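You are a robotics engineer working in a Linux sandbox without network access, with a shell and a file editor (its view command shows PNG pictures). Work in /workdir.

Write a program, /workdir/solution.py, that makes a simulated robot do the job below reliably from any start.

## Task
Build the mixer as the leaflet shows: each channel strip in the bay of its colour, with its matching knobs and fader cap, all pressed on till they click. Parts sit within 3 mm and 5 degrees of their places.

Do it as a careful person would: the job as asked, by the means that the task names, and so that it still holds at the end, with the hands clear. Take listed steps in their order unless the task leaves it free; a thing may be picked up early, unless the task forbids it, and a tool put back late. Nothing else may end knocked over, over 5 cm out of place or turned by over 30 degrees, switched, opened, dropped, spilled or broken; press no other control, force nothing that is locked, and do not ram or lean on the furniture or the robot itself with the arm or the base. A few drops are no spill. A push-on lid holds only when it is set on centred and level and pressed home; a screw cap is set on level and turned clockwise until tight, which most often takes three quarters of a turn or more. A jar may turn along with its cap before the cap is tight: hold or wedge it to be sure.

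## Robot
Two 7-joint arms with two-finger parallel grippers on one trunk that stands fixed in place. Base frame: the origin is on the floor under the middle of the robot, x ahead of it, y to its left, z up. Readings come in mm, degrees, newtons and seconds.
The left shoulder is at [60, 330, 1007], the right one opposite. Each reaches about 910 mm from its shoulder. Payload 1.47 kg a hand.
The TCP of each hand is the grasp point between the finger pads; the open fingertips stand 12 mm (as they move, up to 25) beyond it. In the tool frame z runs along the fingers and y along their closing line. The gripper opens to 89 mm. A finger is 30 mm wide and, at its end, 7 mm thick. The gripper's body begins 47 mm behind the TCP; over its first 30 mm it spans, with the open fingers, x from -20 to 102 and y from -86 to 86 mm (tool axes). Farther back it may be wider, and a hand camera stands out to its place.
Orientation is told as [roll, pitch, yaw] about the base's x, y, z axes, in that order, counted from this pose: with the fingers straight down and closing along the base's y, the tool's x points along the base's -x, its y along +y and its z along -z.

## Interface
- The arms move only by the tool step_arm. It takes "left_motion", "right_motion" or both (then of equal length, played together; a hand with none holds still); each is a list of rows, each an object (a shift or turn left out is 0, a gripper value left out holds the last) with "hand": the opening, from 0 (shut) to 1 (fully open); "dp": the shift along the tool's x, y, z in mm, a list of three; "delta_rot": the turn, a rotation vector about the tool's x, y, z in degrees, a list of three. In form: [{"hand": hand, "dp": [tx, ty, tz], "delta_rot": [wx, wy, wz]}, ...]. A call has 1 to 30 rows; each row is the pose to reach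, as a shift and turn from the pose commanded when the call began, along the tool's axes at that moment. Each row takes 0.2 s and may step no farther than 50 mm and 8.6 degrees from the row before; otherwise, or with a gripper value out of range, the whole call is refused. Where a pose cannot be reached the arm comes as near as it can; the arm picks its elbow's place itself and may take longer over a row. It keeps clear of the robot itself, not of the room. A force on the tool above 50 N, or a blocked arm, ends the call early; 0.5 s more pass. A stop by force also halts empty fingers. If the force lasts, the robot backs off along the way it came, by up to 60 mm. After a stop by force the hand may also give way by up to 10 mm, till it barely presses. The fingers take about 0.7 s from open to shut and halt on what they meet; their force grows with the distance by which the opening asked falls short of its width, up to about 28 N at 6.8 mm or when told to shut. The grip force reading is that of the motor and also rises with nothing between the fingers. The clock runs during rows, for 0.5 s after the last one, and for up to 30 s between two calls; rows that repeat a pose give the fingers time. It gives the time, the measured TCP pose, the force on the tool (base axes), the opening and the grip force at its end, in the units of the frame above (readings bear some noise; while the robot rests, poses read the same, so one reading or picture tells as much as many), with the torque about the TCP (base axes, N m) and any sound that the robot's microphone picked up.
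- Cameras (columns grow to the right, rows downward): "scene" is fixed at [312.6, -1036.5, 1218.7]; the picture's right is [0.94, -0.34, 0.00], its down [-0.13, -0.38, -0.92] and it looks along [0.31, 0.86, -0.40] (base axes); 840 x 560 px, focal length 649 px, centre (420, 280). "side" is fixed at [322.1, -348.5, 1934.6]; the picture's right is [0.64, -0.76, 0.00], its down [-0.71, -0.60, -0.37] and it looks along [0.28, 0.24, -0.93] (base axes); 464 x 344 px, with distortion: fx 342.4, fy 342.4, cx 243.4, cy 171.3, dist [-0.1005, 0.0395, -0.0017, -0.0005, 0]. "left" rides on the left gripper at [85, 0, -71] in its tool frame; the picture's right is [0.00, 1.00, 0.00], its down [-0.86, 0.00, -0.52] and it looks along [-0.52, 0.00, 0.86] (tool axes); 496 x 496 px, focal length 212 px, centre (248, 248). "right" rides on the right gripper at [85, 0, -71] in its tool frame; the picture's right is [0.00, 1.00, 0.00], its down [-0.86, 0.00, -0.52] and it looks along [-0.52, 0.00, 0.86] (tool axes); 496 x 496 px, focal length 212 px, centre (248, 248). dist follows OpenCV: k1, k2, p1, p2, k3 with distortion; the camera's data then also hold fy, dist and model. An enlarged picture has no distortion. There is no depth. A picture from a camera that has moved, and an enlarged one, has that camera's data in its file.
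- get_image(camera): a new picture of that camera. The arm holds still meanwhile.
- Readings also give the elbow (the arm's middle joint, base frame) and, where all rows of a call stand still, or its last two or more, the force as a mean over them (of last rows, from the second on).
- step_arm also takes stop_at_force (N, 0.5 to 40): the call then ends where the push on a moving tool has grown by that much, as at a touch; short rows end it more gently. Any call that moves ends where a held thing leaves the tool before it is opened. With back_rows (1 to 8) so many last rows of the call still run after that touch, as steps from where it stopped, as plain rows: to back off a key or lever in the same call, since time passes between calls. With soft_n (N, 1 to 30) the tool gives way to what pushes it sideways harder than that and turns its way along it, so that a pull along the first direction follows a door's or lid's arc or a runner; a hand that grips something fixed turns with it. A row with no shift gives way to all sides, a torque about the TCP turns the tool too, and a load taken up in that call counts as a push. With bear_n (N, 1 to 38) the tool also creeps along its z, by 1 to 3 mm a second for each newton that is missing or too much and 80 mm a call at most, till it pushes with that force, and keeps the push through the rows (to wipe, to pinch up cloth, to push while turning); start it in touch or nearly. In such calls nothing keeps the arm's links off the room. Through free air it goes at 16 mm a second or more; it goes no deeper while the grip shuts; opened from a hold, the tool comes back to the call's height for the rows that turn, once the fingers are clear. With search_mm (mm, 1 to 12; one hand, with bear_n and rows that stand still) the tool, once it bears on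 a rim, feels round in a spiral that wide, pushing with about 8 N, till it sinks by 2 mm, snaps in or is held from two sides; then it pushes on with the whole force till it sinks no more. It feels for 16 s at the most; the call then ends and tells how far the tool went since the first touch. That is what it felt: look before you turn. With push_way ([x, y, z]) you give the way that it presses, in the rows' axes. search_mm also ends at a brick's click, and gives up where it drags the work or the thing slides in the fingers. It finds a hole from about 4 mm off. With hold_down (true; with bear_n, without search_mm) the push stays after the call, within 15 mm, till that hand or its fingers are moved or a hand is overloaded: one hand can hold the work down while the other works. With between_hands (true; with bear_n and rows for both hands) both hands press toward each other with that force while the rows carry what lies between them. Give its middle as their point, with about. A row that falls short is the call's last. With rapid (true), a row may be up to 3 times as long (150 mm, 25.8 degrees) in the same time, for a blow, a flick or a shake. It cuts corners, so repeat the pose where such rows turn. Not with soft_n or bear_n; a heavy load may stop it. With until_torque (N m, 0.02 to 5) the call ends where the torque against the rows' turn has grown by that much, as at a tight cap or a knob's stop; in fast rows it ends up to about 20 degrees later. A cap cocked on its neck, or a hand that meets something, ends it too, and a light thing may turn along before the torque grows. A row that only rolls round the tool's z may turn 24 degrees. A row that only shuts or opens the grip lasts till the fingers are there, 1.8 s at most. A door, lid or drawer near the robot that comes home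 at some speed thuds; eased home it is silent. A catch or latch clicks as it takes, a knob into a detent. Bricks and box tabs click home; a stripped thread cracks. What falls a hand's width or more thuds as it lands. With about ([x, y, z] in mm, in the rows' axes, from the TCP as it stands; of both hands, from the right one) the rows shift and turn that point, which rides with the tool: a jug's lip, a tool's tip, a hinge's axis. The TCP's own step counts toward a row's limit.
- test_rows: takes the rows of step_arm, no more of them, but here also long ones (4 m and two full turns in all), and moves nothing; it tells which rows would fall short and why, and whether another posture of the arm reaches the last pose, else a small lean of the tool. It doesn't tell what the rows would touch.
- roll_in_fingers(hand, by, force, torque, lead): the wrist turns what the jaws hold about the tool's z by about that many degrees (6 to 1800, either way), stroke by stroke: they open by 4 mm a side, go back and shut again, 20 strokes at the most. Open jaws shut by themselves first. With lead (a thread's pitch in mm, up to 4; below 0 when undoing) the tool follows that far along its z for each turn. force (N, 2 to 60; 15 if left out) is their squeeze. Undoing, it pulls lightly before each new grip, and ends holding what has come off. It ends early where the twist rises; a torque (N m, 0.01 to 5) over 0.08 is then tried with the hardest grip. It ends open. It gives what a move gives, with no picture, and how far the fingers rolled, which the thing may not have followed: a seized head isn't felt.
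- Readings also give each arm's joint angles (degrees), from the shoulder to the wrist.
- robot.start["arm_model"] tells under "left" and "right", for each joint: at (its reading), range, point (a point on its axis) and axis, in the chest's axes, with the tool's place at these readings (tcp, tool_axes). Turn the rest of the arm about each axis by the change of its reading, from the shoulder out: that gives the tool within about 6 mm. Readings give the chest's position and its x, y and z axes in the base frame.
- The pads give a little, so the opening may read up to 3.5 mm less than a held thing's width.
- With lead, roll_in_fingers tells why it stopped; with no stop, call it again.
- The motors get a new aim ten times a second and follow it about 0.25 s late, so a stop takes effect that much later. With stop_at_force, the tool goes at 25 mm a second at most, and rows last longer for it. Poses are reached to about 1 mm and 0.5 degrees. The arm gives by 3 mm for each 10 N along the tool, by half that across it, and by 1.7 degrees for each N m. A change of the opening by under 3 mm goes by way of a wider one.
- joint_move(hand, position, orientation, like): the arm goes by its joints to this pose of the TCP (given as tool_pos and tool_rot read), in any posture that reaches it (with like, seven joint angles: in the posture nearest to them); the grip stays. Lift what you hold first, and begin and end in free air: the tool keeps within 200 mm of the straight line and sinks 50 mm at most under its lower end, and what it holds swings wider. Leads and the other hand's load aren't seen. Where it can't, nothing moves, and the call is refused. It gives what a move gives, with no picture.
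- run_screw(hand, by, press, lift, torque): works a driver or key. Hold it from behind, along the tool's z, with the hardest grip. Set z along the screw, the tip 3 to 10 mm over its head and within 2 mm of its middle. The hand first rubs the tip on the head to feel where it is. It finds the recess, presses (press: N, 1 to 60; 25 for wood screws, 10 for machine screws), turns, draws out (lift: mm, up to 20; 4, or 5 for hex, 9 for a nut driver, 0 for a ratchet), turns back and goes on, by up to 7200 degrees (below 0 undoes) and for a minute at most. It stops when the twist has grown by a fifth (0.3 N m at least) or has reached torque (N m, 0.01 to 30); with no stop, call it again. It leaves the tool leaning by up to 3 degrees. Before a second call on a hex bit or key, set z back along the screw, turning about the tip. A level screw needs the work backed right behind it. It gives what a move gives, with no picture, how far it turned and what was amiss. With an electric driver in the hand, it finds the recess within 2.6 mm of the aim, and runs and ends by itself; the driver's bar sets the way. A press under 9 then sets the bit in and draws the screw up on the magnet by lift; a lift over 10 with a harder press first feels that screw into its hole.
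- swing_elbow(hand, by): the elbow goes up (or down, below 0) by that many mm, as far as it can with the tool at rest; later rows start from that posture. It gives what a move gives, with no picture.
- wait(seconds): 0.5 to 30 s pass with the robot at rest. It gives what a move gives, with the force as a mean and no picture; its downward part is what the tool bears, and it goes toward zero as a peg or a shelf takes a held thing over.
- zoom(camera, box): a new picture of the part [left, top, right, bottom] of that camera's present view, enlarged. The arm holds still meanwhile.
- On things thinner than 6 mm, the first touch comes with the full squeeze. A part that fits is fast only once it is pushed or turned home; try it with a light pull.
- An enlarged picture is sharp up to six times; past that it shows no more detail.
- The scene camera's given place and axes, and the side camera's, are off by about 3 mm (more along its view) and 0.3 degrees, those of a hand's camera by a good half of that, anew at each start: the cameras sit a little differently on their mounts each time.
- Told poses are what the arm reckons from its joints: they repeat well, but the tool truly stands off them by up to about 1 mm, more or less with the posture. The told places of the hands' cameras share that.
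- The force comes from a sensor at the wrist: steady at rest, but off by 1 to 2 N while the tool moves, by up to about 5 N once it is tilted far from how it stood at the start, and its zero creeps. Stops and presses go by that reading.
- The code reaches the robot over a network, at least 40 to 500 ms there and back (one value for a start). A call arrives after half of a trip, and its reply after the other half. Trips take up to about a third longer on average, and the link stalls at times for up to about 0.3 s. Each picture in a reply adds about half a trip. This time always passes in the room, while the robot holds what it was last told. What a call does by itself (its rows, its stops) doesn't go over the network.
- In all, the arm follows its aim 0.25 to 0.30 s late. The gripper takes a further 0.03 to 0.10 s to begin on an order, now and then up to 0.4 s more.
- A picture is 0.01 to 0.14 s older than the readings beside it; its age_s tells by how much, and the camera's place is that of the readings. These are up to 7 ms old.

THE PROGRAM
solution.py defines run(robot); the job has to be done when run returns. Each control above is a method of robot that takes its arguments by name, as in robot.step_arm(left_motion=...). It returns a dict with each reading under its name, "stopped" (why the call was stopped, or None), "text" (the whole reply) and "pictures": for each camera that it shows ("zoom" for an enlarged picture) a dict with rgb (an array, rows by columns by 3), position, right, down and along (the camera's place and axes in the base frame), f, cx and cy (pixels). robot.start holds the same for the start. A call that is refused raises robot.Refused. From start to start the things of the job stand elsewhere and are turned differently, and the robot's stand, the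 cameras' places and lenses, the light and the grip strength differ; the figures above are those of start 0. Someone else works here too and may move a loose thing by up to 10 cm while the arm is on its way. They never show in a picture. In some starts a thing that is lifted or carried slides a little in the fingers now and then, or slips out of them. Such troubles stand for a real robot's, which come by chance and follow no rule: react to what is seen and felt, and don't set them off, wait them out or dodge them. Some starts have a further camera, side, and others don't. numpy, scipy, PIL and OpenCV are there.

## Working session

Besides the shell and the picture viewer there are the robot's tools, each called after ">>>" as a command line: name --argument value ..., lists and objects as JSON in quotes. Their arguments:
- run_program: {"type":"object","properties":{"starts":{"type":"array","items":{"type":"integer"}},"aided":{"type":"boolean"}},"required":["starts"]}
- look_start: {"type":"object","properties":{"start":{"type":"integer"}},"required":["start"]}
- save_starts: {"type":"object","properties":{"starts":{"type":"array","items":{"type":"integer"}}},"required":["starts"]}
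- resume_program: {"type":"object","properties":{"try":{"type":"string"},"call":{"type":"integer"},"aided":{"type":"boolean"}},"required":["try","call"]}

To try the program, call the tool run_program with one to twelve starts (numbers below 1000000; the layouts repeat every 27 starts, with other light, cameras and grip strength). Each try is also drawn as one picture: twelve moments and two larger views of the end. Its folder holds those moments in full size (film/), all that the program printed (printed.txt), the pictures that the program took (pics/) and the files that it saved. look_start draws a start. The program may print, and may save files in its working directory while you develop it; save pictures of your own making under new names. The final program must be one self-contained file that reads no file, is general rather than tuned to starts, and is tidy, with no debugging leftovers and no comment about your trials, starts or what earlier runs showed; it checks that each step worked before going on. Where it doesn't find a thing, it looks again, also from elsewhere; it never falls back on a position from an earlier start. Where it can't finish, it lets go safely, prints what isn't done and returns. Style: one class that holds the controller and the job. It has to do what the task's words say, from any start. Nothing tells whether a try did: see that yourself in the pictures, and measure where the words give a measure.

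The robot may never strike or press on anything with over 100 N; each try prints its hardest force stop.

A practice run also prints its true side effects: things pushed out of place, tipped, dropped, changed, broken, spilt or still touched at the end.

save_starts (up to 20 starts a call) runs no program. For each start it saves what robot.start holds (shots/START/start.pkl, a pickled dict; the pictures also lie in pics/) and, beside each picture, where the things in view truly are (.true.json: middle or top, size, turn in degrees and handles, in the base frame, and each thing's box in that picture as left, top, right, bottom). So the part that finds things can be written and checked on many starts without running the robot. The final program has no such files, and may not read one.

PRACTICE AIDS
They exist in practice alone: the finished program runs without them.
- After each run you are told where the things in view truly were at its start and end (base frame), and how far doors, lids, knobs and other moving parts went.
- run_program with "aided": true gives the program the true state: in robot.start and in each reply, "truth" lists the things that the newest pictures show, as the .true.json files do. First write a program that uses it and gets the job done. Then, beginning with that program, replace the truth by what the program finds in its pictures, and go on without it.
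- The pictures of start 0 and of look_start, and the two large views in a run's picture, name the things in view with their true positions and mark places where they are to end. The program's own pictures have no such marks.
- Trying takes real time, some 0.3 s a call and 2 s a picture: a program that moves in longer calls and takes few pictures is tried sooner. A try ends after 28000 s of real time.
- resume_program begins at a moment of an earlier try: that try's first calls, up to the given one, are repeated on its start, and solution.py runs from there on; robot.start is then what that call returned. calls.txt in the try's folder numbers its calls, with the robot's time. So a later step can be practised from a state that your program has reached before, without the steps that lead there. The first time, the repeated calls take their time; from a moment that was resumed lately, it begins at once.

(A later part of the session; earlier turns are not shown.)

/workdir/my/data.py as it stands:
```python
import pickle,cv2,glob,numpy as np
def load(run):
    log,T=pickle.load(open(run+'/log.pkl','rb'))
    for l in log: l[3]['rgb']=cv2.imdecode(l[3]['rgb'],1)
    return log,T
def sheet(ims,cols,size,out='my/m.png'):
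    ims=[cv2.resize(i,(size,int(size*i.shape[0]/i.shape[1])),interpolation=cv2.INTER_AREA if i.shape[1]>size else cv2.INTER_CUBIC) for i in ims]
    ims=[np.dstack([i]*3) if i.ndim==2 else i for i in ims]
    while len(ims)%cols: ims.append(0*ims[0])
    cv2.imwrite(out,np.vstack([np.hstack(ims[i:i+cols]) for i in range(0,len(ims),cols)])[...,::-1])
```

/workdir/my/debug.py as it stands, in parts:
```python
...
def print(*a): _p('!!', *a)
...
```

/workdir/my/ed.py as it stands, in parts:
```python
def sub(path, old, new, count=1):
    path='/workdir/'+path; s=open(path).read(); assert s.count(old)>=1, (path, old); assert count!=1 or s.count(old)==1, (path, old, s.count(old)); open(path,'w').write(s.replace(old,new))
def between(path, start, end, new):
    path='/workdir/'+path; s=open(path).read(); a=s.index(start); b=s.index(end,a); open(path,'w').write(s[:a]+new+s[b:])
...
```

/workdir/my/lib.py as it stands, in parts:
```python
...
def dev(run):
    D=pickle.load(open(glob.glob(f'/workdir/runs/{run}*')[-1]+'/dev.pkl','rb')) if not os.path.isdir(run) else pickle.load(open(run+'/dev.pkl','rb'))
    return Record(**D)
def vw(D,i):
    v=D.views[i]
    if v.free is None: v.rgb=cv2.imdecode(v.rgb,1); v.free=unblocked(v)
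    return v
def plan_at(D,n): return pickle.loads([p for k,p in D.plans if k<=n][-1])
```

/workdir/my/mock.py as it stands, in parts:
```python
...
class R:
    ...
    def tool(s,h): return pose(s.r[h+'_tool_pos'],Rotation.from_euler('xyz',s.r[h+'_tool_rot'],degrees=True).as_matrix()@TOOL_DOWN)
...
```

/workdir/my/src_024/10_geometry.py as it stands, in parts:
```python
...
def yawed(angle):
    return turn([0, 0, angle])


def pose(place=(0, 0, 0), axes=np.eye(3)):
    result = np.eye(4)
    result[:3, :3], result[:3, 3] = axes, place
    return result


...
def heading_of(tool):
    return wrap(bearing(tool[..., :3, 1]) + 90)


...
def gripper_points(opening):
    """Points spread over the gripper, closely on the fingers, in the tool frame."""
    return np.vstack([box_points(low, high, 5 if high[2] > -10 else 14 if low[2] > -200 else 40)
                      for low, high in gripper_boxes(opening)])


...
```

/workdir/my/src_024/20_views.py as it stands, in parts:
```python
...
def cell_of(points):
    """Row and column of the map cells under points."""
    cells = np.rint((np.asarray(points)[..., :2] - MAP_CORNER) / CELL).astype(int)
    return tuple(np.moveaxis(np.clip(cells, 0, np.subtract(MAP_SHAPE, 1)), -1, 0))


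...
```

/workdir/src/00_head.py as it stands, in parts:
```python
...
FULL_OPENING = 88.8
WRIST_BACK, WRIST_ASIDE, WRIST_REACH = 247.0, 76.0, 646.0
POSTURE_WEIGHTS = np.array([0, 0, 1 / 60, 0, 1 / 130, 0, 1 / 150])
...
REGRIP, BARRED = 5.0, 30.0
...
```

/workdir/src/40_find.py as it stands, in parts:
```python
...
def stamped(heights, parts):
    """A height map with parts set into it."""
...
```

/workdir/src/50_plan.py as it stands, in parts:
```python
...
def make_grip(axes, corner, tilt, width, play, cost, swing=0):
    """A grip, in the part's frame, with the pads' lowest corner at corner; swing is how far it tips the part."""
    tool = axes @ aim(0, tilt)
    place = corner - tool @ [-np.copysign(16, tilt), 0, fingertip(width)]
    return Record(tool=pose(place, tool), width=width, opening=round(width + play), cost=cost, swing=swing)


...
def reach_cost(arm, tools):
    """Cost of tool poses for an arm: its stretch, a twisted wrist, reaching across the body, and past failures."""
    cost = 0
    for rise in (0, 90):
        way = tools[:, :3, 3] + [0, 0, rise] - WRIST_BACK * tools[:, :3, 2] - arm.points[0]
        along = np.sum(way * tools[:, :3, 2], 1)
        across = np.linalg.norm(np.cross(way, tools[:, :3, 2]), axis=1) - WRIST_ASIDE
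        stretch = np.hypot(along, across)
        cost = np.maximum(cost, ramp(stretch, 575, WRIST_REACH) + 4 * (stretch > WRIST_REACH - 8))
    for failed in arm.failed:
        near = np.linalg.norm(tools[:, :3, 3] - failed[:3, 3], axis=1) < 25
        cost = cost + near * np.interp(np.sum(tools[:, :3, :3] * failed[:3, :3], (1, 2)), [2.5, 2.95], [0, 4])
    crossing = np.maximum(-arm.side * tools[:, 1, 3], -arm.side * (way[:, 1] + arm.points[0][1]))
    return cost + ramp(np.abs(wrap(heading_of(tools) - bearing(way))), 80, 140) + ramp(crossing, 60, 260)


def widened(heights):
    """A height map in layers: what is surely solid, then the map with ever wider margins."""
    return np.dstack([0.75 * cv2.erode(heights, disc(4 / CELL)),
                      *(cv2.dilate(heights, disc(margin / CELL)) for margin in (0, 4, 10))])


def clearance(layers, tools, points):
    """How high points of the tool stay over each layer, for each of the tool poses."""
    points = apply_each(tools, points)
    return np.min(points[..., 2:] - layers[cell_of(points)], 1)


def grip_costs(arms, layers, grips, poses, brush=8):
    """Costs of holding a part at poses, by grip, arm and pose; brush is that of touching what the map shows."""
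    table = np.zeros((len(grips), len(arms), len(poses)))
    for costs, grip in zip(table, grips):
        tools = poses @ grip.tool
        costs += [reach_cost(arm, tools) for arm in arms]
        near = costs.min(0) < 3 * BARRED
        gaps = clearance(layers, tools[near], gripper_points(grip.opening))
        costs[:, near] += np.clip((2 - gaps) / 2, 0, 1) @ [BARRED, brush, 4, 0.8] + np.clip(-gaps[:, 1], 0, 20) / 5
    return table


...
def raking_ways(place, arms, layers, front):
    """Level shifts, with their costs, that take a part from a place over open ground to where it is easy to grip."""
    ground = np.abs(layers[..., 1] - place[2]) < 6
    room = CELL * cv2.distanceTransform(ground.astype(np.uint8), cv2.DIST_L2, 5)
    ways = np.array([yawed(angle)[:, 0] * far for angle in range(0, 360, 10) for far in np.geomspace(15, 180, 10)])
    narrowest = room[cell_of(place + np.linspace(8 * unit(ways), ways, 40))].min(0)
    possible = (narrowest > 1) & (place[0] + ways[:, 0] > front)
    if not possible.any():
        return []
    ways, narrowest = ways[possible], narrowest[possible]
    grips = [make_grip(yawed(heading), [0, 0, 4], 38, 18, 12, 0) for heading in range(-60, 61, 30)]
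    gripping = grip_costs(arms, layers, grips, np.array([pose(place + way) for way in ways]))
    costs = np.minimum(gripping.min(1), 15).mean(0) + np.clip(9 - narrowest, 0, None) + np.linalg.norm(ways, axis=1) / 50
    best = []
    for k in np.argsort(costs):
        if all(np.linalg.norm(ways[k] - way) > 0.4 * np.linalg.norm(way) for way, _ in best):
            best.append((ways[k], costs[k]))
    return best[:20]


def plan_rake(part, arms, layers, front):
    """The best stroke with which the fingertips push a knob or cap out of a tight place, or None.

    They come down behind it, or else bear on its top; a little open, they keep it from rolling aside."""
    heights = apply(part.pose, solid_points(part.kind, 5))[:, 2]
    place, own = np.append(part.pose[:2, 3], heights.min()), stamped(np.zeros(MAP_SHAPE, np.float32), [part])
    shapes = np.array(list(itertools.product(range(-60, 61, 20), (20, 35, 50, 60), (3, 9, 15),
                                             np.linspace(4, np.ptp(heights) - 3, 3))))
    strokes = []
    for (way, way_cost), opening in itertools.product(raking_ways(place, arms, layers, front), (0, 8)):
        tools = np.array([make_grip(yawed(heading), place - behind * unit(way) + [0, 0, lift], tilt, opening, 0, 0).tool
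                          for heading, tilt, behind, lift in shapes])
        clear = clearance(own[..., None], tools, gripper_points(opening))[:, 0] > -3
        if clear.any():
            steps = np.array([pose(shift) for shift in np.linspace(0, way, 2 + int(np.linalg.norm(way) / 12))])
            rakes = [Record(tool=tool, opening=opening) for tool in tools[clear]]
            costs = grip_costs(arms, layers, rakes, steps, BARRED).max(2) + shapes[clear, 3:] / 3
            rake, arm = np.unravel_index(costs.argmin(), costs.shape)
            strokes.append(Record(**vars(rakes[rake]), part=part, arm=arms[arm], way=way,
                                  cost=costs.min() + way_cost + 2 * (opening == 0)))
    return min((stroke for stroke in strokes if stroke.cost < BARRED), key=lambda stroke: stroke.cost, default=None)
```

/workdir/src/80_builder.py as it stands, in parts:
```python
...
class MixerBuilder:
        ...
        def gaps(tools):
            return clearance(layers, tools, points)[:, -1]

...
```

```bash
cd /workdir/my; cat t48.py; echo ------; cat t51.py; echo -----; cat reg.py; echo ----; cat ed.py; cat build.sh; cat mock.py | head -80
```

```text
from lib import *
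def state(r,n):
    D=dev('024_start'+r); frame,seats,loose,seat,plan=plan_at(D,n)
    parts=[p for p in loose if (p.kind,p.colour)==(seat.kind,seat.colour)]
    part=plan.part if plan else parts[-1]
    if r=="447": part=[p for p in loose if p.kind=="knob"][n-682]
    S=[Record(kind=s.kind,colour=s.colour,pose=frame.pose@s.offset) for s in seats if s.done]
    L=widened(stamped(D.clutter.astype(np.float32),[frame,*S,*[o for o in loose if o is not part]]))
    for a in D.arms: a.failed=[]
    return D,frame,seat,part,L
if __name__=='__main__':
  ims=[]
  for r,n in [('432',549),('436',636),('441',668),('449',832),('454',704),('456',682),('441',991),("447",682),("447",683),("432",725)]:
    D,frame,seat,part,L=state(r,n)
    t=time.time(); s=plan_rake(part,D.arms,L,D.area[0][0]); t=time.time()-t
    p=part.pose[:3,3]; r0,c0=cell_of(p); h=stamped(L[...,1],[part]); K=3
    im=cv2.applyColorMap(np.clip(h*3.4,0,255).astype(np.uint8),cv2.COLORMAP_TURBO)
    im=cv2.resize(im,None,fx=K,fy=K,interpolation=cv2.INTER_NEAREST)
    px=lambda q: tuple(int(v) for v in ((np.asarray(q)[:2]-MAP_CORNER)/CELL*K+K/2)[::-1])
    if s:
        pts=apply(s.tool,gripper_points(s.opening)); low=pts[pts[:,2]<p[2]+10]
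        for q in low: cv2.circle(im,px(q),0,(255,255,255),-1)
        cv2.arrowedLine(im,px(p),px(p+s.way),(0,0,0),1)
        c=pts[pts[:,2].argmin()]
        g=np.min([clearance(L,shifted(s.tool,s.way*u)[None],gripper_points(s.opening))[0] for u in np.linspace(0,1,20)],0)
        print(r,n,apply(np.linalg.inv(frame.pose),p).round(),s.arm.hand,'h%.0f t%.0f'%(heading_of(s.tool),np.degrees(np.arcsin(s.tool[2,0]))),'open',s.opening,'way',s.way.round(),'corner',(c-p).round(),'cost %.1f'%s.cost,g.round(),'%.1fs'%t)
    else: print(r,n,None)
    im=im[(r0-55)*K:(r0+25)*K,(c0-40)*K:(c0+40)*K][::-1,::-1]; ims.append(np.ascontiguousarray(im))
  cv2.imwrite('/workdir/my/o.png',np.vstack([np.hstack(ims[i:i+5]) for i in range(0,len(ims),5)]))
------
from lib import *
D=dev('024_start449'); frame,seats,loose,seat,plan=plan_at(D,543)
print(frame.pose[:3,3], D.arms[1].points[0], D.area)
S=[Record(kind=s.kind,colour=s.colour,pose=frame.pose@s.offset) for s in seats if s.done]
H=D.clutter.astype(np.float32); r0,c0=cell_of((916,-496)); H[r0-6:r0+8,c0-8:c0+6]=0
for a in D.arms: a.failed=[]
hs=stamped(H,[frame,*S,*loose]); L=widened(hs); rng=np.random.default_rng(0)
for yaw in (0,7,40,180):
  for dx in (-2,0,3):
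    part=Record(kind='knob',colour='green',pose=pose((916+dx,-496,8.5),yawed(yaw)))
    p=plan_move(part,np.array([frame.pose@seat.offset]),D.arms,L,free_spots(hs,'knob',D.area,rng))
    if not p: print(yaw,dx,None); continue
    T=part.pose@p.grip.tool
    print(yaw,dx,p.arm.hand,'h%.0f t%.0f'%(heading_of(T),np.degrees(np.arcsin(T[2,0]))),p.into_seat,'%.1f'%p.cost,clearance(L,T[None],gripper_points(p.grip.opening))[0],reach_cost(p.arm,T[None]),[len(postures(p.arm,raised(T,z))) for z in (0,35,90)])
vs=[vw(D,i) for i in range(12)]
for b in blobs([without_parts(v,[frame]) for v in vs],'green',14,(7,26),(9,36)): print(b.place,b.clarity)
-----
from lib import *
rng=np.random.default_rng(1); R={}
for r,V,t,P,col in pairs():
    if 'strip' in t['name']: f=measure_strip(V,col,pose(P+rng.normal(0,3,3)-[0,0,8],yawed(t['yaw']+90+rng.normal(0,3))),())
    else: f=measure_small(V,col,pose(P+rng.normal(0,3,3)+[0,0,5]),())
    ok=f.kind in t['name']; e=np.linalg.norm((f.pose[:3,3]-P)[:2]); dy=wrap(bearing(f.pose[:3,0])-t['yaw']-90)
    if f.kind=='cap': dy=wrap(2*dy)/2
    R.setdefault(f.kind,[]).append(f.quality)
    cs=colour_share(V,col,apply(f.pose,box_points((-3,-3,-3),(3,3,3),3)+[0,0,17*(f.kind=='strip')]))
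    if not ok or f.quality<0.68 or lean(f.pose[:3,2])>8 or abs(dy)>4 or cs<0.6: print(r,col,t['name'],f.kind,'q%.2f s%.0f e%.1f dy%.0f lean %.0f cs %.2f'%(f.quality,f.score,e,dy,lean(f.pose[:3,2]),cs),'low %.1f'%apply(f.pose,solid_points(f.kind,5))[:,2].min())
for k,v in R.items(): print(k,len(v),np.percentile(v,[0,10,50,100]))
----
def sub(path, old, new, count=1):
    path='/workdir/'+path; s=open(path).read(); assert s.count(old)>=1, (path, old); assert count!=1 or s.count(old)==1, (path, old, s.count(old)); open(path,'w').write(s.replace(old,new))
def between(path, start, end, new):
    path='/workdir/'+path; s=open(path).read(); a=s.index(start); b=s.index(end,a); open(path,'w').write(s[:a]+new+s[b:])
H,G,V,T,F,P,B=['src/'+n+'.py' for n in ('00_head','10_geometry','20_views','30_fit','40_find','50_plan','80_builder')]; D='my/debug.py'
#!/bin/sh
cd /workdir; cat src/*.py > solution.py
[ "$1" = dev ] && cat my/debug.py >> solution.py
python -c "import solution" && rm -rf __pycache__; wc -l solution.py
"""flow smoke test: ideal kinematics, blank pictures, fits return the guess"""
import sys,os,pickle,numpy as np
os.makedirs('/tmp/mock',exist_ok=True); os.chdir('/tmp/mock')
src=open('/workdir/solution.py').read()
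a=src.index('# ===== DEV ONLY'); exec(compile(src[:a],'solution.py','exec'))
rng=np.random.default_rng(int(sys.argv[1]) if len(sys.argv)>1 else 0)
def fit(model, views, guesses, spread, reach, colour=None, axes=np.eye(3), blockers=()):
    g=np.array(guesses).reshape(-1,4,4); p=g[len(g)//2].copy(); p[:3,3]=g[:,:3,3].mean(0)
    if sys._getframe(1).f_code.co_name=='measure_held' and len(g)>50: return Record(pose=p,quality=.5,score=0)
    return Record(pose=p,quality=0.9,score=30)
exec(compile('\n'*src[:a].count('\n')+src[a:],'solution.py','exec'))
D=Record(**pickle.load(open('/workdir/runs/021_start336/dev.pkl','rb')))
class R:
    class Refused(Exception): pass
    def __init__(s):
        s.start=pickle.load(open('/workdir/shots/%d/start.pkl'%(336%27),'rb')); s.r=dict(s.start); s.n=0
    def rep(s,text='',stopped=None):
        s.r['t']+=1.8; return dict(s.r,text=text,stopped=stopped)
    def tool(s,h): return pose(s.r[h+'_tool_pos'],Rotation.from_euler('xyz',s.r[h+'_tool_rot'],degrees=True).as_matrix()@TOOL_DOWN)
    def put(s,h,T): s.r[h+'_tool_pos']=T[:3,3].tolist(); s.r[h+'_tool_rot']=Rotation.from_matrix(T[:3,:3]@TOOL_DOWN).as_euler('xyz',degrees=True).tolist()
    def step_arm(s,**k):
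        h='left' if 'left_motion' in k else 'right'; rows=k[h+'_motion']; assert len(rows)<=30,len(rows); l=rows[-1]; arm=[a for a in _S.b.arms if a.hand==h][0]
        names=[];f=sys._getframe()
        while f: names.append(f.f_code.co_name); f=f.f_back
        if 'hand' in l:
            s.r[h+'_gripper_width']=l['hand']*88.8
            if l['hand']==0 and 'pick_up' in names:
                f=sys._getframe()
                while f.f_code.co_name!='pick_up': f=f.f_back
                s.r[h+'_gripper_width']=f.f_locals['grip'].width-1
            return s.rep()
        T=raised(arm.commanded,arm.desk)@pose(l['dp'],turn(l['delta_rot'])); text=''; st=None
        if 'press' in names:
            f=sys._getframe()
            while f.f_code.co_name!='press': f=f.f_back
            T=raised(f.f_locals['home'],arm.desk+1); st='touch'
            if rng.random()<0.7: text='heard: snap'+(', pop' if rng.random()<0.1 else '')
        if 'bear_n' in k and rng.random()<0.6: text='heard: snap'
        s.put(h,T); return s.rep(text,st)
    def joint_move(s,hand,position,orientation,like):
        s.r[hand+'_tool_pos'],s.r[hand+'_tool_rot'],s.r[hand+'_joint angles']=position,orientation,like; return s.rep()
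    def pic(s,h):
        arm=[a for a in _S.b.arms if a.hand==h][0]; L=s.tool(h)@arm.mount
        return dict(rgb=np.full((496,496,3),128,np.uint8),position=L[:3,3],right=L[:3,0],down=L[:3,1],along=L[:3,2],f=212,cx=248,cy=248)
    def get_image(s,camera): return dict(s.rep(),pictures={camera:s.pic(camera)})
    def zoom(s,camera,box): assert min(box)>=0 and max(box)<=496,box; return dict(s.rep(),pictures={'zoom':s.pic(camera)})
def take_stock(self):
    _S.b=self; self.frame,self.seats,self.loose,_,_=pickle.loads(D.plans[0][1]); self.clutter=D.clutter.astype(np.float32); self.area=D.area
MixerBuilder.take_stock=take_stock
def review(self,part): part.sure=True
MixerBuilder.review=review
r=R(); r.start['truth']=[1] if len(sys.argv)>2 else None
_pointed=lambda v,k,w:k@pose(axes=yawed(rng.normal(0,4)))
run(r)
```

```bash
cd /workdir; cat src/10_geometry.py
```

```text
# ---------------------------------------------------------------- geometry

def turn(vector):
    """Rotation matrix of a rotation vector in degrees."""
    return Rotation.from_rotvec(vector, degrees=True).as_matrix()


def turn_of(matrix):
    """Rotation vector, in degrees, of a rotation matrix."""
    return Rotation.from_matrix(matrix).as_rotvec(degrees=True)


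def yawed(angle):
    return turn([0, 0, angle])


def pose(place=(0, 0, 0), axes=np.eye(3)):
    result = np.eye(4)
    result[:3, :3], result[:3, 3] = axes, place
    return result


def shifted(frame, by):
    return pose(frame[:3, 3] + by, frame[:3, :3])


def raised(frame, by):
    return shifted(frame, [0, 0, by])


def apply(frame, points):
    return np.asarray(points, float) @ frame[:3, :3].T + frame[:3, 3]


def apply_each(frames, points):
    return points @ frames[:, :3, :3].transpose(0, 2, 1) + frames[:, None, :3, 3]


def unit(vector):
    return vector / np.linalg.norm(vector, axis=-1, keepdims=True)


def wrap(angle):
    return (angle + 180) % 360 - 180


def bearing(vector):
    """Direction of a vector seen from above, in degrees."""
    return np.degrees(np.arctan2(*np.asarray(vector).T[1::-1]))


def apart(a, b):
    """Distance and angle between two poses."""
    return np.linalg.norm(a[:3, 3] - b[:3, 3]), np.linalg.norm(turn_of(a[:3, :3].T @ b[:3, :3]))


def midway(a, b):
    return pose((a[:3, 3] + b[:3, 3]) / 2, a[:3, :3] @ turn(turn_of(a[:3, :3].T @ b[:3, :3]) / 2))


def aim(heading, tilt):
    """Tool axes with the camera toward heading and the fingers swung that way by tilt."""
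    return yawed(heading) @ turn([0, -tilt, 0]) @ np.diag([1.0, -1.0, -1.0])


def heading_of(tool):
    return wrap(bearing(tool[..., :3, 1]) + 90)


def box_corners(low, high):
    return np.array(list(itertools.product(*zip(low, high))), float)


def box_points(low, high, pitch):
    """A grid of points on the faces of a box."""
    axes = [np.linspace(a, b, int(np.ceil((b - a) / pitch)) + 1) for a, b in zip(low, high)]
    grid = np.stack(np.meshgrid(*axes), -1).reshape(-1, 3)
    return grid[np.any((grid == low) | (grid == high), 1)]


# ---------------------------------------------------------------- arm

def arm_chain(model, joints):
    """Tool poses, joint points and joint axes for an array of joint readings."""
    frames = np.tile(np.eye(4), (len(joints), 1, 1))
    points, axes = [], []
    for point, axis, change in zip(model.points, model.axes, (joints - model.joints).T):
        points.append(frames[:, :3, :3] @ point + frames[:, :3, 3])
        axes.append(frames[:, :3, :3] @ axis)
        step = np.tile(np.eye(4), (len(joints), 1, 1))
        step[:, :3, :3] = turn(np.outer(change, axis))
        step[:, :3, 3] = point - step[:, :3, :3] @ point
        frames = frames @ step
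    return frames @ model.tool, np.stack(points, 1), np.stack(axes, 1)


def strain(joints):
    """How far postures are from the easy one: elbow up, wrist in mid range."""
    return np.sum((joints * POSTURE_WEIGHTS) ** 2, axis=-1)


def solve(model, goals, joints, easing):
    """Joint readings that put the tool at the goals, found from given ones, and whether each gets there.

    The first easing steps also draw them toward the easy posture."""
    for step in range(easing + 10):
        tools, points, axes = arm_chain(model, joints)
        twist = np.radians(turn_of(goals[..., :3, :3] @ tools[:, :3, :3].transpose(0, 2, 1)))
        error = np.hstack([goals[..., :3, 3] - tools[:, :3, 3], 200 * twist])
        levers = np.cross(axes, tools[:, None, :3, 3] - points)
        jacobian = np.radians(np.concatenate([levers, 200 * axes], 2)).transpose(0, 2, 1)
        ease = -joints * (POSTURE_WEIGHTS / POSTURE_WEIGHTS.max()) ** 2 * (0.6 if step < easing else 0)
        wanted = error[..., None] - jacobian @ ease[..., None]
        back = jacobian.transpose(0, 2, 1)
        change = ease + (back @ np.linalg.solve(jacobian @ back + 0.02 * np.eye(6), wanted))[..., 0]
        change /= np.maximum(1, np.abs(change).max(1, keepdims=True) / 20)
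        joints = np.clip(joints + change, model.limits[:, 0] + 10, model.limits[:, 1] - 10)
    return joints, np.linalg.norm(error, axis=1) < 1


def postures(model, goal):
    """The different joint readings that put the tool at goal, the least strained first."""
    out = bearing(goal[:3, 3] - model.points[0]) * model.axes[0][2]
    seeds = [[out, 25, 0, 100, forearm, 40, wrist] for forearm in (-100, 0, 100) for wrist in (-120, 0, 120)]
    joints, reached = solve(model, goal, np.array(seeds, float), 35)
    found = []
    for posture in sorted(joints[reached], key=strain):
        if all(np.abs(posture - other).max() > 20 for other in found):
            found.append(posture)
    return found


def route(model, start, end, stride, arch):
    """Postures from start to end, about stride apart, with the tool on a line that is bowed up by arch."""
    shares = np.linspace(0, 1, int(np.abs(end - start).max() // stride) + 2)[:, None]
    stages = start + shares * (end - start)
    tools = arm_chain(model, stages)[0]
    tools[:, :3, 3] = np.linspace(*tools[[0, -1], :3, 3], len(tools)) + np.sin(np.pi * shares) * [0, 0, arch]
    return solve(model, tools, stages, 0)[0]


def glide(model, start, goal, step, turn_step=8.0):
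    """Poses on the straight way from start to goal, turning on the side away from the wrist's stop."""
    headings = []
    for tool in (start, goal):
        outward = bearing(tool[:3, 3] - model.points[0])
        headings.append(outward + wrap(heading_of(tool) - outward))
    swing = headings[1] - headings[0]
    if apart(start, goal)[1] < 20:
        swing = wrap(swing)
    rest = turn_of(yawed(-swing) @ goal[:3, :3] @ start[:3, :3].T)
    way = goal[:3, 3] - start[:3, 3]
    count = int(np.ceil(max(np.linalg.norm(way) / step,
                            (abs(swing) + np.linalg.norm(rest)) / turn_step, 0.5)))
    return [pose(start[:3, 3] + way * t, yawed(swing * t) @ turn(rest * t) @ start[:3, :3])
            for t in np.arange(1, count + 1) / count]


# ---------------------------------------------------------------- gripper

def fingertip(opening):
    """How far the fingertips stand beyond the TCP."""
    return np.interp(opening, [0, 14, 41, 65, FULL_OPENING], [24.8, 25, 23.5, 19.5, 12.5])


def gripper_boxes(opening):
    """Pads, fingers, links, body and camera as (low, high) corners in the tool frame."""
    half, tip = opening / 2, fingertip(opening)
    side = [((-16, half, tip - 40), (16, half + 6.5, tip)),
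            ((-9, half + 6, tip - 40), (9, half + 12, tip - 11)),
            ((-14, half + 2, -50), (14, half + 17, tip - 40)),
            ((-7, half + 10, -60), (7, half + 33, tip - 50)),
            ((-7, half + 25, -80), (7, half + 44, -40))]
    mirrored = [((a[0], -b[1], a[2]), (b[0], -a[1], b[2])) for a, b in side]
    return side + mirrored + [((-24, -50, -90), (24, 50, -47)), ((-48, -20, -112), (-24, 20, -76)),
                              ((-45, -50, -260), (45, 50, -110)), ((70, -20, -95), (103, 20, -58))]


@functools.cache
def gripper_points(opening):
    """Points spread over the gripper, closely on the fingers, in the tool frame."""
    return np.vstack([box_points(low, high, 5 if high[2] > -10 else 14 if low[2] > -200 else 40)
                      for low, high in gripper_boxes(opening)])


@functools.cache
def solid_points(kind, pitch):
    return np.vstack([box_points(low, high, pitch) for low, high in SOLIDS[kind]])
```

```bash
cd /workdir/my; python - <<'E'
from ed import *
sub(P,"shapes[clear, 3:] / 3","shapes[clear, 3:] / 1.5")
sub(P,"np.linalg.norm(ways, axis=1) / 50","np.linalg.norm(ways, axis=1) / 35")
E
cd ..; sh my/build.sh dev; cd my; python t48.py
```

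```text
1836 solution.py
432 549 [59. 20. 11.] left h-60 t50 open 8 way [-60.   0.   0.] corner [-0. -2.  6.] cost 14.8 [24.  4.  1. -5.] 3.4s
436 636 [ 41. -74.  12.] right h-20 t50 open 0 way [-43.  15.   0.] corner [ 8. -3.  6.] cost 14.6 [25.  6.  1. -5.] 3.2s
441 668 [ 68. -66.  12.] right h0 t50 open 0 way [-137.    0.    0.] corner [15.  0.  0.] cost 16.8 [ 19.   2. -10. -10.] 3.5s
449 832 None
454 704 [45. 33. 11.] right h20 t50 open 0 way [-46. -38.   0.] corner [2. 2. 6.] cost 21.2 [23.  1. -5. -5.] 3.5s
456 682 [50. 94. 12.] left h-40 t60 open 0 way [-43.  15.   0.] corner [ 3. -1.  6.] cost 14.6 [25.  7.  3. -5.] 3.2s
441 991 [  90. -147.  -32.] right h0 t35 open 0 way [-102.  -18.    0.] corner [15.  3.  1.] cost 12.2 [ 9.  9.  2. -6.] 2.9s
447 682 [  53. -132.  -33.] right h0 t20 open 0 way [-180.    0.    0.] corner [15.  0.  0.] cost 18.6 [  8.   4. -22. -35.] 3.2s
447 683 None
432 725 [  58. -165.  -32.] right h40 t20 open 0 way [-60.   0.   0.] corner [3. 0. 6.] cost 14.8 [ 14.   6.   3. -21.] 2.9s
```

```bash
cd /workdir/my; python - <<'E'
from ed import *
between(P,"            costs = grip_costs(arms, layers, rakes, steps, BARRED)","    return min((stroke","""            costs = grip_costs(arms, layers, rakes, steps, BARRED).max(2)
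            costs = np.where(costs < BARRED, costs + shapes[clear, 3:] / 1.5 + way_cost + 2 * (opening == 0), np.inf)
            rake, arm = np.unravel_index(costs.argmin(), costs.shape)
            strokes.append(Record(**vars(rakes[rake]), part=part, arm=arms[arm], way=way, cost=costs.min()))
""")
sub(P,"if stroke.cost < BARRED), key","if stroke.cost < np.inf), key")
sub(P,"""    costs = np.minimum(gripping.min(1), 15).mean(0) + np.clip(9 - narrowest, 0, None) + np.linalg.norm(ways, axis=1) / 35
""","""    costs = np.minimum(gripping.min(1), 15).mean(0) + np.clip(9 - narrowest, 0, None)
    costs += np.linalg.norm(ways, axis=1) / 35
""")
E
cd ..; sh my/build.sh dev; cd my; python t48.py; python t51.py
```

```text
1837 solution.py
432 549 [59. 20. 11.] left h-60 t50 open 8 way [-60.   0.   0.] corner [-0. -2.  6.] cost 14.8 [24.  4.  1. -5.] 3.1s
436 636 [ 41. -74.  12.] right h-20 t50 open 0 way [-43.  15.   0.] corner [ 8. -3.  6.] cost 14.6 [25.  6.  1. -5.] 3.0s
441 668 [ 68. -66.  12.] right h0 t50 open 0 way [-137.    0.    0.] corner [15.  0.  0.] cost 16.8 [ 19.   2. -10. -10.] 3.2s
449 832 [80. 79. 12.] left h-40 t50 open 0 way [ -88. -105.    0.] corner [2. 2. 6.] cost 30.5 [21. -1. -5. -5.] 2.5s
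454 704 [45. 33. 11.] right h20 t50 open 0 way [-46. -38.   0.] corner [2. 2. 6.] cost 21.2 [23.  1. -5. -5.] 3.3s
456 682 [50. 94. 12.] left h-40 t60 open 0 way [-43.  15.   0.] corner [ 3. -1.  6.] cost 14.6 [25.  7.  3. -5.] 3.1s
441 991 [  90. -147.  -32.] right h0 t35 open 0 way [-102.  -18.    0.] corner [15.  3.  1.] cost 12.2 [ 9.  9.  2. -6.] 2.7s
447 682 [  53. -132.  -33.] right h0 t20 open 0 way [-180.    0.    0.] corner [15.  0.  0.] cost 18.6 [  8.   4. -22. -35.] 3.1s
447 683 [  48. -169.  -33.] right h60 t20 open 0 way [-104.    0.    0.] corner [3. 0. 6.] cost 35.1 [ 13.   1. -13. -33.] 2.9s
432 725 [  58. -165.  -32.] right h40 t20 open 0 way [-60.   0.   0.] corner [3. 0. 6.] cost 14.8 [ 14.   6.   3. -21.] 2.7s
[732.01 -97.7   40.71] [  59.9 -330.   247. ] (array([ 525.53, -592.04]), array([732.11, 390.71]))
0 -2 right h0 t52 True 19.5 [  2.46 -16.54 -24.09 -24.09] [1.05] [1, 1, 1]
0 0 right h-15 t45 True 14.5 [  9.97   2.7  -14.49 -18.03] [5.4] [1, 1, 1]
0 3 right h-15 t52 True 20.3 [  3.91 -22.22 -22.22 -29.6 ] [1.17] [1, 1, 1]
7 -2 right h7 t52 True 19.5 [  6.91 -11.85 -21.09 -21.09] [1.16] [1, 1, 1]
7 0 right h-8 t45 True 18.3 [  9.97   1.04 -14.49 -18.03] [5.4] [1, 1, 1]
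7 3 right h-8 t52 True 19.5 [  2.46 -15.93 -17.93 -24.09] [1.17] [1, 1, 1]
40 -2 right h10 t60 True 20.2 [  2.52 -19.17 -24.17 -25.48] [1.] [2, 2, 1]
40 0 right h10 t60 True 20.2 [  2.52 -19.17 -24.17 -25.48] [1.06] [2, 2, 1]
40 3 right h10 t60 True 20.4 [  2.52 -19.17 -21.67 -25.48] [1.17] [2, 1, 1]
180 -2 right h-0 t52 False 25.9 [  2.46 -16.54 -24.09 -24.09] [1.05] [1, 1, 1]
180 0 right h-15 t45 False 20.8 [  9.97   2.7  -14.49 -18.03] [5.4] [1, 1, 1]
180 3 right h-15 t52 False 26.8 [  3.91 -22.22 -22.22 -29.6 ] [1.17] [1, 1, 1]
[ 670.57 -561.43   14.  ] 14
[ 681.82 -471.16   14.  ] 17
[ 910.77 -491.98   14.  ] 14
[ 995.35 -134.47   14.  ] 2
[1004.17 -221.13   14.  ] 1
[1022.8 -225.    14. ] 1
[1076.91  141.71   14.  ] 1
[1126.86 -286.59   14.  ] 1
[912.34 436.13  14.  ] 13
[1040.21 -112.13   14.  ] 2
```

```bash
cd /workdir/my; cat > t55.py <<'E'
from lib import *
D=dev('024_start449'); frame,seats,loose,seat,plan=plan_at(D,543)
S=[Record(kind=s.kind,colour=s.colour,pose=frame.pose@s.offset) for s in seats if s.done]
H=D.clutter.astype(np.float32); r0,c0=cell_of((916,-496)); H[r0-6:r0+8,c0-8:c0+6]=0
for a in D.arms: a.failed=[]
hs=stamped(H,[frame,*S,*loose]); L=widened(hs); rng=np.random.default_rng(0)
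part=Record(kind='knob',colour='green',pose=pose((916,-496,8.5),yawed(0)))
arm=D.arms[1]
for tilt,lift in itertools.product((38,41,45,48,52,60),(3,6)):
    row=[]
    for h in range(-50,21,5):
        axes=yawed(h); back=np.interp(abs(tilt),[0,15,30,45,60],[16,9,3.5,0,-3.5])
        g=make_grip(axes,axes@[-back,0,-8.5+3.5+lift],tilt,16,12,0); T=part.pose@g.tool
        way=T[:3,3]-WRIST_BACK*T[:3,2]-arm.points[0]; al=way@T[:3,2]; ac=np.linalg.norm(np.cross(way,T[:3,2]))-WRIST_ASIDE
        c=clearance(L,T[None],gripper_points(28))[0]
        row.append('%3.0f/%3.0f'%(np.hypot(al,ac),c[1]))
    print(tilt,lift,' '.join(row))
s=plan_rake(part,D.arms,L,D.area[0][0]); print(s and (s.arm.hand,heading_of(s.tool),np.degrees(np.arcsin(s.tool[2,0])),s.way,s.cost,s.tool[:3,3]))
p=part.pose[:3,3]; r0,c0=cell_of(p); h=stamped(L[...,1],[part]); K=4
im=cv2.applyColorMap(np.clip(h*3.4,0,255).astype(np.uint8),cv2.COLORMAP_TURBO)
im=cv2.resize(im,None,fx=K,fy=K,interpolation=cv2.INTER_NEAREST)
im=np.ascontiguousarray(im[(r0-90)*K:(r0+35)*K,(c0-60)*K:(c0+70)*K][::-1,::-1])
v=vw(D,1); a=cv2.resize(v.rgb[...,::-1],(im.shape[0],im.shape[0]))
cv2.imwrite('o.png',np.hstack([im,a]))
E
python t55.py
```

```text
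38 3 690/  2 682/  2 676/  2 670/  2 666/ -4 663/  2 660/  7 659/  7 659/  1 659/ -3 661/ -9 664/ -9 668/-17 672/-21 678/-21
38 6 690/  5 682/  5 675/  5 670/  5 666/ -1 662/  5 660/ 10 659/ 10 659/  4 659/ -0 661/ -6 664/ -6 667/-14 672/-18 678/-18
41 3 684/ -8 676/ -8 669/ -8 664/ -8 659/ -8 656/ -2 653/  4 652/  7 652/  0 652/ -4 654/-10 657/-10 661/-17 666/-17 672/-21
41 6 684/ -5 676/ -5 669/ -5 663/ -5 659/ -5 655/  1 653/  7 652/ 10 651/  3 652/ -1 654/ -7 657/ -7 660/-14 665/-14 671/-18
45 3 677/-15 669/-15 661/-15 656/-15 651/-15 648/-15 645/ -6 644/ -0 644/ -1 644/ -5 646/-10 649/-10 653/-14 658/-17 664/-21
45 6 677/-12 668/-12 661/-12 655/-12 651/-12 647/-12 645/ -3 644/  3 643/  2 644/ -2 646/ -7 648/ -7 652/-11 657/-14 664/-18
48 3 672/-20 664/-20 656/-20 650/-20 646/-20 643/-20 640/-14 639/ -6 639/ -3 640/ -9 641/ -9 644/-11 647/-14 653/-18 659/-18
48 6 672/-17 663/-17 656/-17 650/-17 645/-17 642/-17 640/-11 639/ -3 638/ -0 639/ -6 641/ -6 643/ -8 647/-11 652/-15 659/-15
52 3 667/-27 658/-27 651/-27 645/-27 640/-27 637/-27 635/-21 634/-19 634/-14 635/-14 636/-14 638/-12 642/-15 647/-18 653/-18
52 6 667/-24 658/-24 650/-24 644/-24 640/-24 637/-24 635/-18 634/-16 633/-11 634/-11 635/-11 638/ -9 641/-12 646/-15 653/-15
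60 3 659/-41 650/-41 642/-41 637/-41 633/-41 631/-41 630/-35 630/-35 630/-24 630/-23 630/-22 631/-16 634/-16 639/-16 645/-19
60 6 659/-38 649/-38 642/-38 636/-38 632/-38 630/-38 629/-32 629/-32 629/-21 629/-20 629/-19 631/-13 634/-13 638/-13 644/-16
None
```

View /workdir/my/o.png

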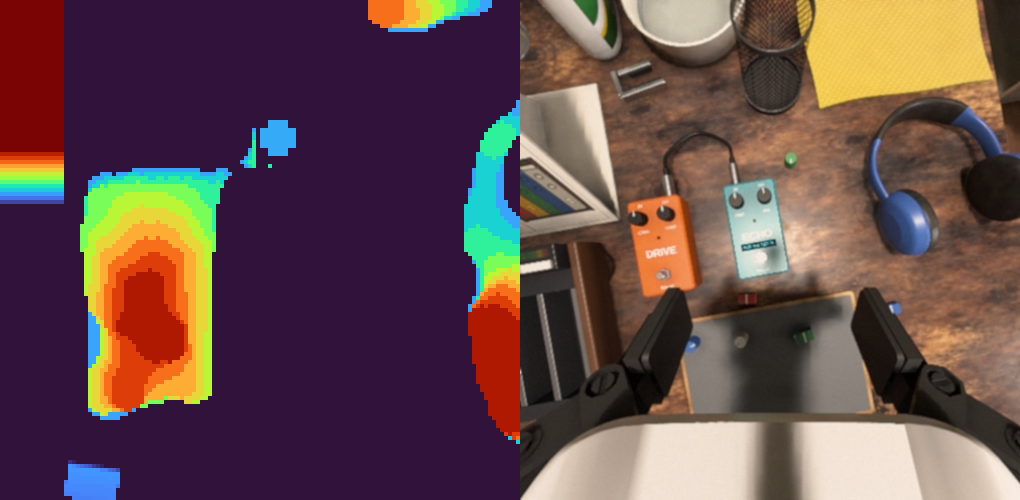

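```bash
cd /workdir/my; python - <<'E'
from ed import *
sub(H,"247.0, 76.0, 646.0","247.0, 76.0, 648.0")
sub(P,"4 * (stretch > WRIST_REACH - 8)","3 * (stretch > WRIST_REACH - 10)")
sub(P,"np.clip(-gaps[:, 1], 0, 20) / 5","np.clip(-gaps[:, 1], 0, 20) / 3")
s=open('reg.py').read()
print(open('lib.py').read())
E
cd ..; sh my/build.sh dev; cd my; python t51.py | head -13
```

```text
import glob,pickle,time,sys,os
for _f in sorted(glob.glob('/workdir/src/[0-7]*.py')): exec(compile(open(_f).read(),_f,'exec'))
np.set_printoptions(suppress=True,precision=2,linewidth=170)
from data import load,sheet
def lean(axis): return np.degrees(np.arccos(np.clip(axis[2], -1, 1)))
TOLD=np.linalg.inv(pose())  # set below
def told_mount():
    s=pickle.load(open('/workdir/shots/0/start.pkl','rb'))
    tool=pose(s['left_tool_pos'],Rotation.from_euler('xyz',s['left_tool_rot'],degrees=True).as_matrix()@TOOL_DOWN)
    return np.linalg.inv(tool)@lens_of(s['pictures']['left'])
def mk(l,corr=np.eye(4),desk=0):
    p=l[3]; v=Record(rgb=p['rgb'],f=p['f'],centre=np.array([p['cx'],p['cy']])-.5,tool=raised(l[2],-desk),lens=raised(lens_of(p)@corr,-desk),opening=88.8,hand=l[1],tag=l[0],truth=l[4])
    v.free=unblocked(v); return v
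def scene(run):
    L,T=load(run); f=run+'/cal.pkl'
    if not os.path.exists(f):
        C={}
        for h in('left','right'):
            corr,pts=calibrate([mk(l) for l in L if l[0]=='survey' and l[1]==h]); C[h]=(corr,commonest(pts[:,2],2))
            print(run,h,len(pts),corr[:3,3],turn_of(corr[:3,:3]),round(C[h][1],2))
        pickle.dump(C,open(f,'wb'))
    C=pickle.load(open(f,'rb'))
    return [mk(l,*C[l[1]]) for l in L],T
RUNS=sorted(glob.glob('/workdir/runs/01[01]*'))
def overlay(model,view,P,colour=None,crop=None,size=240,gamma=.75):
    lv,ac,w,off,st=[a[0] for a in match_edges(model,P[None],view,edge_image(view,colour),0.8,colour,())]
    uv=project(view,lv+P[:3,3]); im=(255*(view.rgb/255.)**gamma).astype(np.uint8); o=np.zeros(2); k=size/im.shape[1]
    if crop:
        r=int(crop*view.f/np.linalg.norm(P[:3,3]-view.lens[:3,3])); o=np.clip(project(view,P[:3,3]).astype(int)-r,0,max(0,496-2*r)); im=im[o[1]:o[1]+2*r,o[0]:o[0]+2*r]; k=size/im.shape[1]
    im=cv2.resize(im,(size,size),interpolation=cv2.INTER_CUBIC if k>1 else cv2.INTER_AREA)
    for p,ww,s,d in zip(uv,w,st,off):
        if ww>0: cv2.circle(im,tuple(int(a) for a in ((p-o+.5)*k-.5)*16),20,(0,255,255) if s/(1+(d/.4)**2)>.4 else (255,0,255),-1,cv2.LINE_AA,4)
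    return im
def colour_at(v,P):
    uv=project(v,P).astype(int); sub=v.rgb[uv[1]-25:uv[1]+25,uv[0]-25:uv[0]+25]
    return max(HUES,key=lambda c:likeness(Record(rgb=sub),c).mean())
def pairs():
    for r in RUNS:
        V,T=scene(r); C=[v for v in V if v.tag=='close']
        for a,b in zip(C[::2],C[1::2]):
            P=np.array(a.truth['centre'])-[0,0,760]
            yield r[-9:],[a,b],a.truth,P,colour_at(a,P)
def tips(kind,P,yaw=0):
    if kind=='strip':
        return [pose(P+[0,0,dz]+yawed(yaw)@[dx,0,0],yawed(yaw+a)@turn(t)) for t in[(0,0,0),(0,6,0),(0,-6,0),(20,0,0),(-20,0,0),(85,0,0),(-85,0,0)] for a in(0,180) for dz in(-6,4) for dx in(-8,8)]
def parts_of(r):
    V,T=scene(r); S=[v for v in V if v.tag=='survey']; P=[Record(kind='frame',pose=pickle.load(open(r+'/frame.pkl','rb')))]
    for t in T:
        c=np.array(t['centre'])-[0,0,760]
        if 'strip' in t['name']: P.append(Record(kind='strip',pose=pose(c-[0,0,8],yawed(t['yaw']+90))))
        else: P.append(Record(kind='knob' if 'knob' in t['name'] else 'cap',pose=pose(c,yawed(t['yaw']+90))))
    return S,P
def arm_of(hand,s=None):
    s=s or pickle.load(open('/workdir/shots/0/start.pkl','rb')); told=s['arm_model'][hand]
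    chest = pose(np.array(s['chest position'])-[0,0,760], np.array(s['chest axes']).T)
    tool=pose(np.array(s[hand+'_tool_pos'])-[0,0,760],Rotation.from_euler('xyz',s[hand+'_tool_rot'],degrees=True).as_matrix()@TOOL_DOWN)
    return Record(failed=[],hand=hand,side=SIDES[hand],joints=np.array(told['at']), limits=np.array(told['range']), tool=tool,points=apply(chest, told['point']), axes=unit(np.array(told['axis'])) @ chest[:3, :3].T)
def dev(run):
    D=pickle.load(open(glob.glob(f'/workdir/runs/{run}*')[-1]+'/dev.pkl','rb')) if not os.path.isdir(run) else pickle.load(open(run+'/dev.pkl','rb'))
    return Record(**D)
def vw(D,i):
    v=D.views[i]
    if v.free is None: v.rgb=cv2.imdecode(v.rgb,1); v.free=unblocked(v)
    return v
def plan_at(D,n): return pickle.loads([p for k,p in D.plans if k<=n][-1])

1837 solution.py
[732.01 -97.7   40.71] [  59.9 -330.   247. ] (array([ 525.53, -592.04]), array([732.11, 390.71]))
0 -2 right h-15 t45 True 21.0 [  6.97  -5.8  -17.49 -21.03] [4.27] [1, 1, 1]
0 0 right h-15 t45 True 13.4 [  9.97   2.7  -14.49 -18.03] [4.33] [1, 1, 1]
0 3 right h-15 t45 True 11.2 [  6.97   2.18 -13.96 -21.03] [4.46] [1, 1, 1]
7 -2 right h7 t52 True 21.0 [  6.91 -11.85 -21.09 -21.09] [1.1] [1, 1, 1]
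7 0 right h-8 t45 True 17.2 [  9.97   1.04 -14.49 -18.03] [4.32] [1, 1, 1]
7 3 right h-8 t45 True 13.5 [  9.97   2.68 -14.49 -18.03] [4.44] [1, 1, 1]
40 -2 right h10 t60 True 22.4 [  5.52 -16.17 -21.17 -22.48] [0.92] [2, 2, 1]
40 0 right h10 t60 True 22.5 [  5.52 -16.17 -21.17 -22.48] [0.98] [2, 2, 1]
40 3 right h-5 t45 True 17.7 [  9.97   2.68 -14.49 -18.03] [4.46] [1, 1, 1]
180 -2 right h-15 t45 False 27.1 [  6.97  -5.8  -17.49 -21.03] [4.27] [1, 1, 1]
180 0 right h-15 t45 False 19.7 [  9.97   2.7  -14.49 -18.03] [4.33] [1, 1, 1]
180 3 right h-15 t45 False 17.6 [  6.97   2.18 -13.96 -21.03] [4.46] [1, 1, 1]
```

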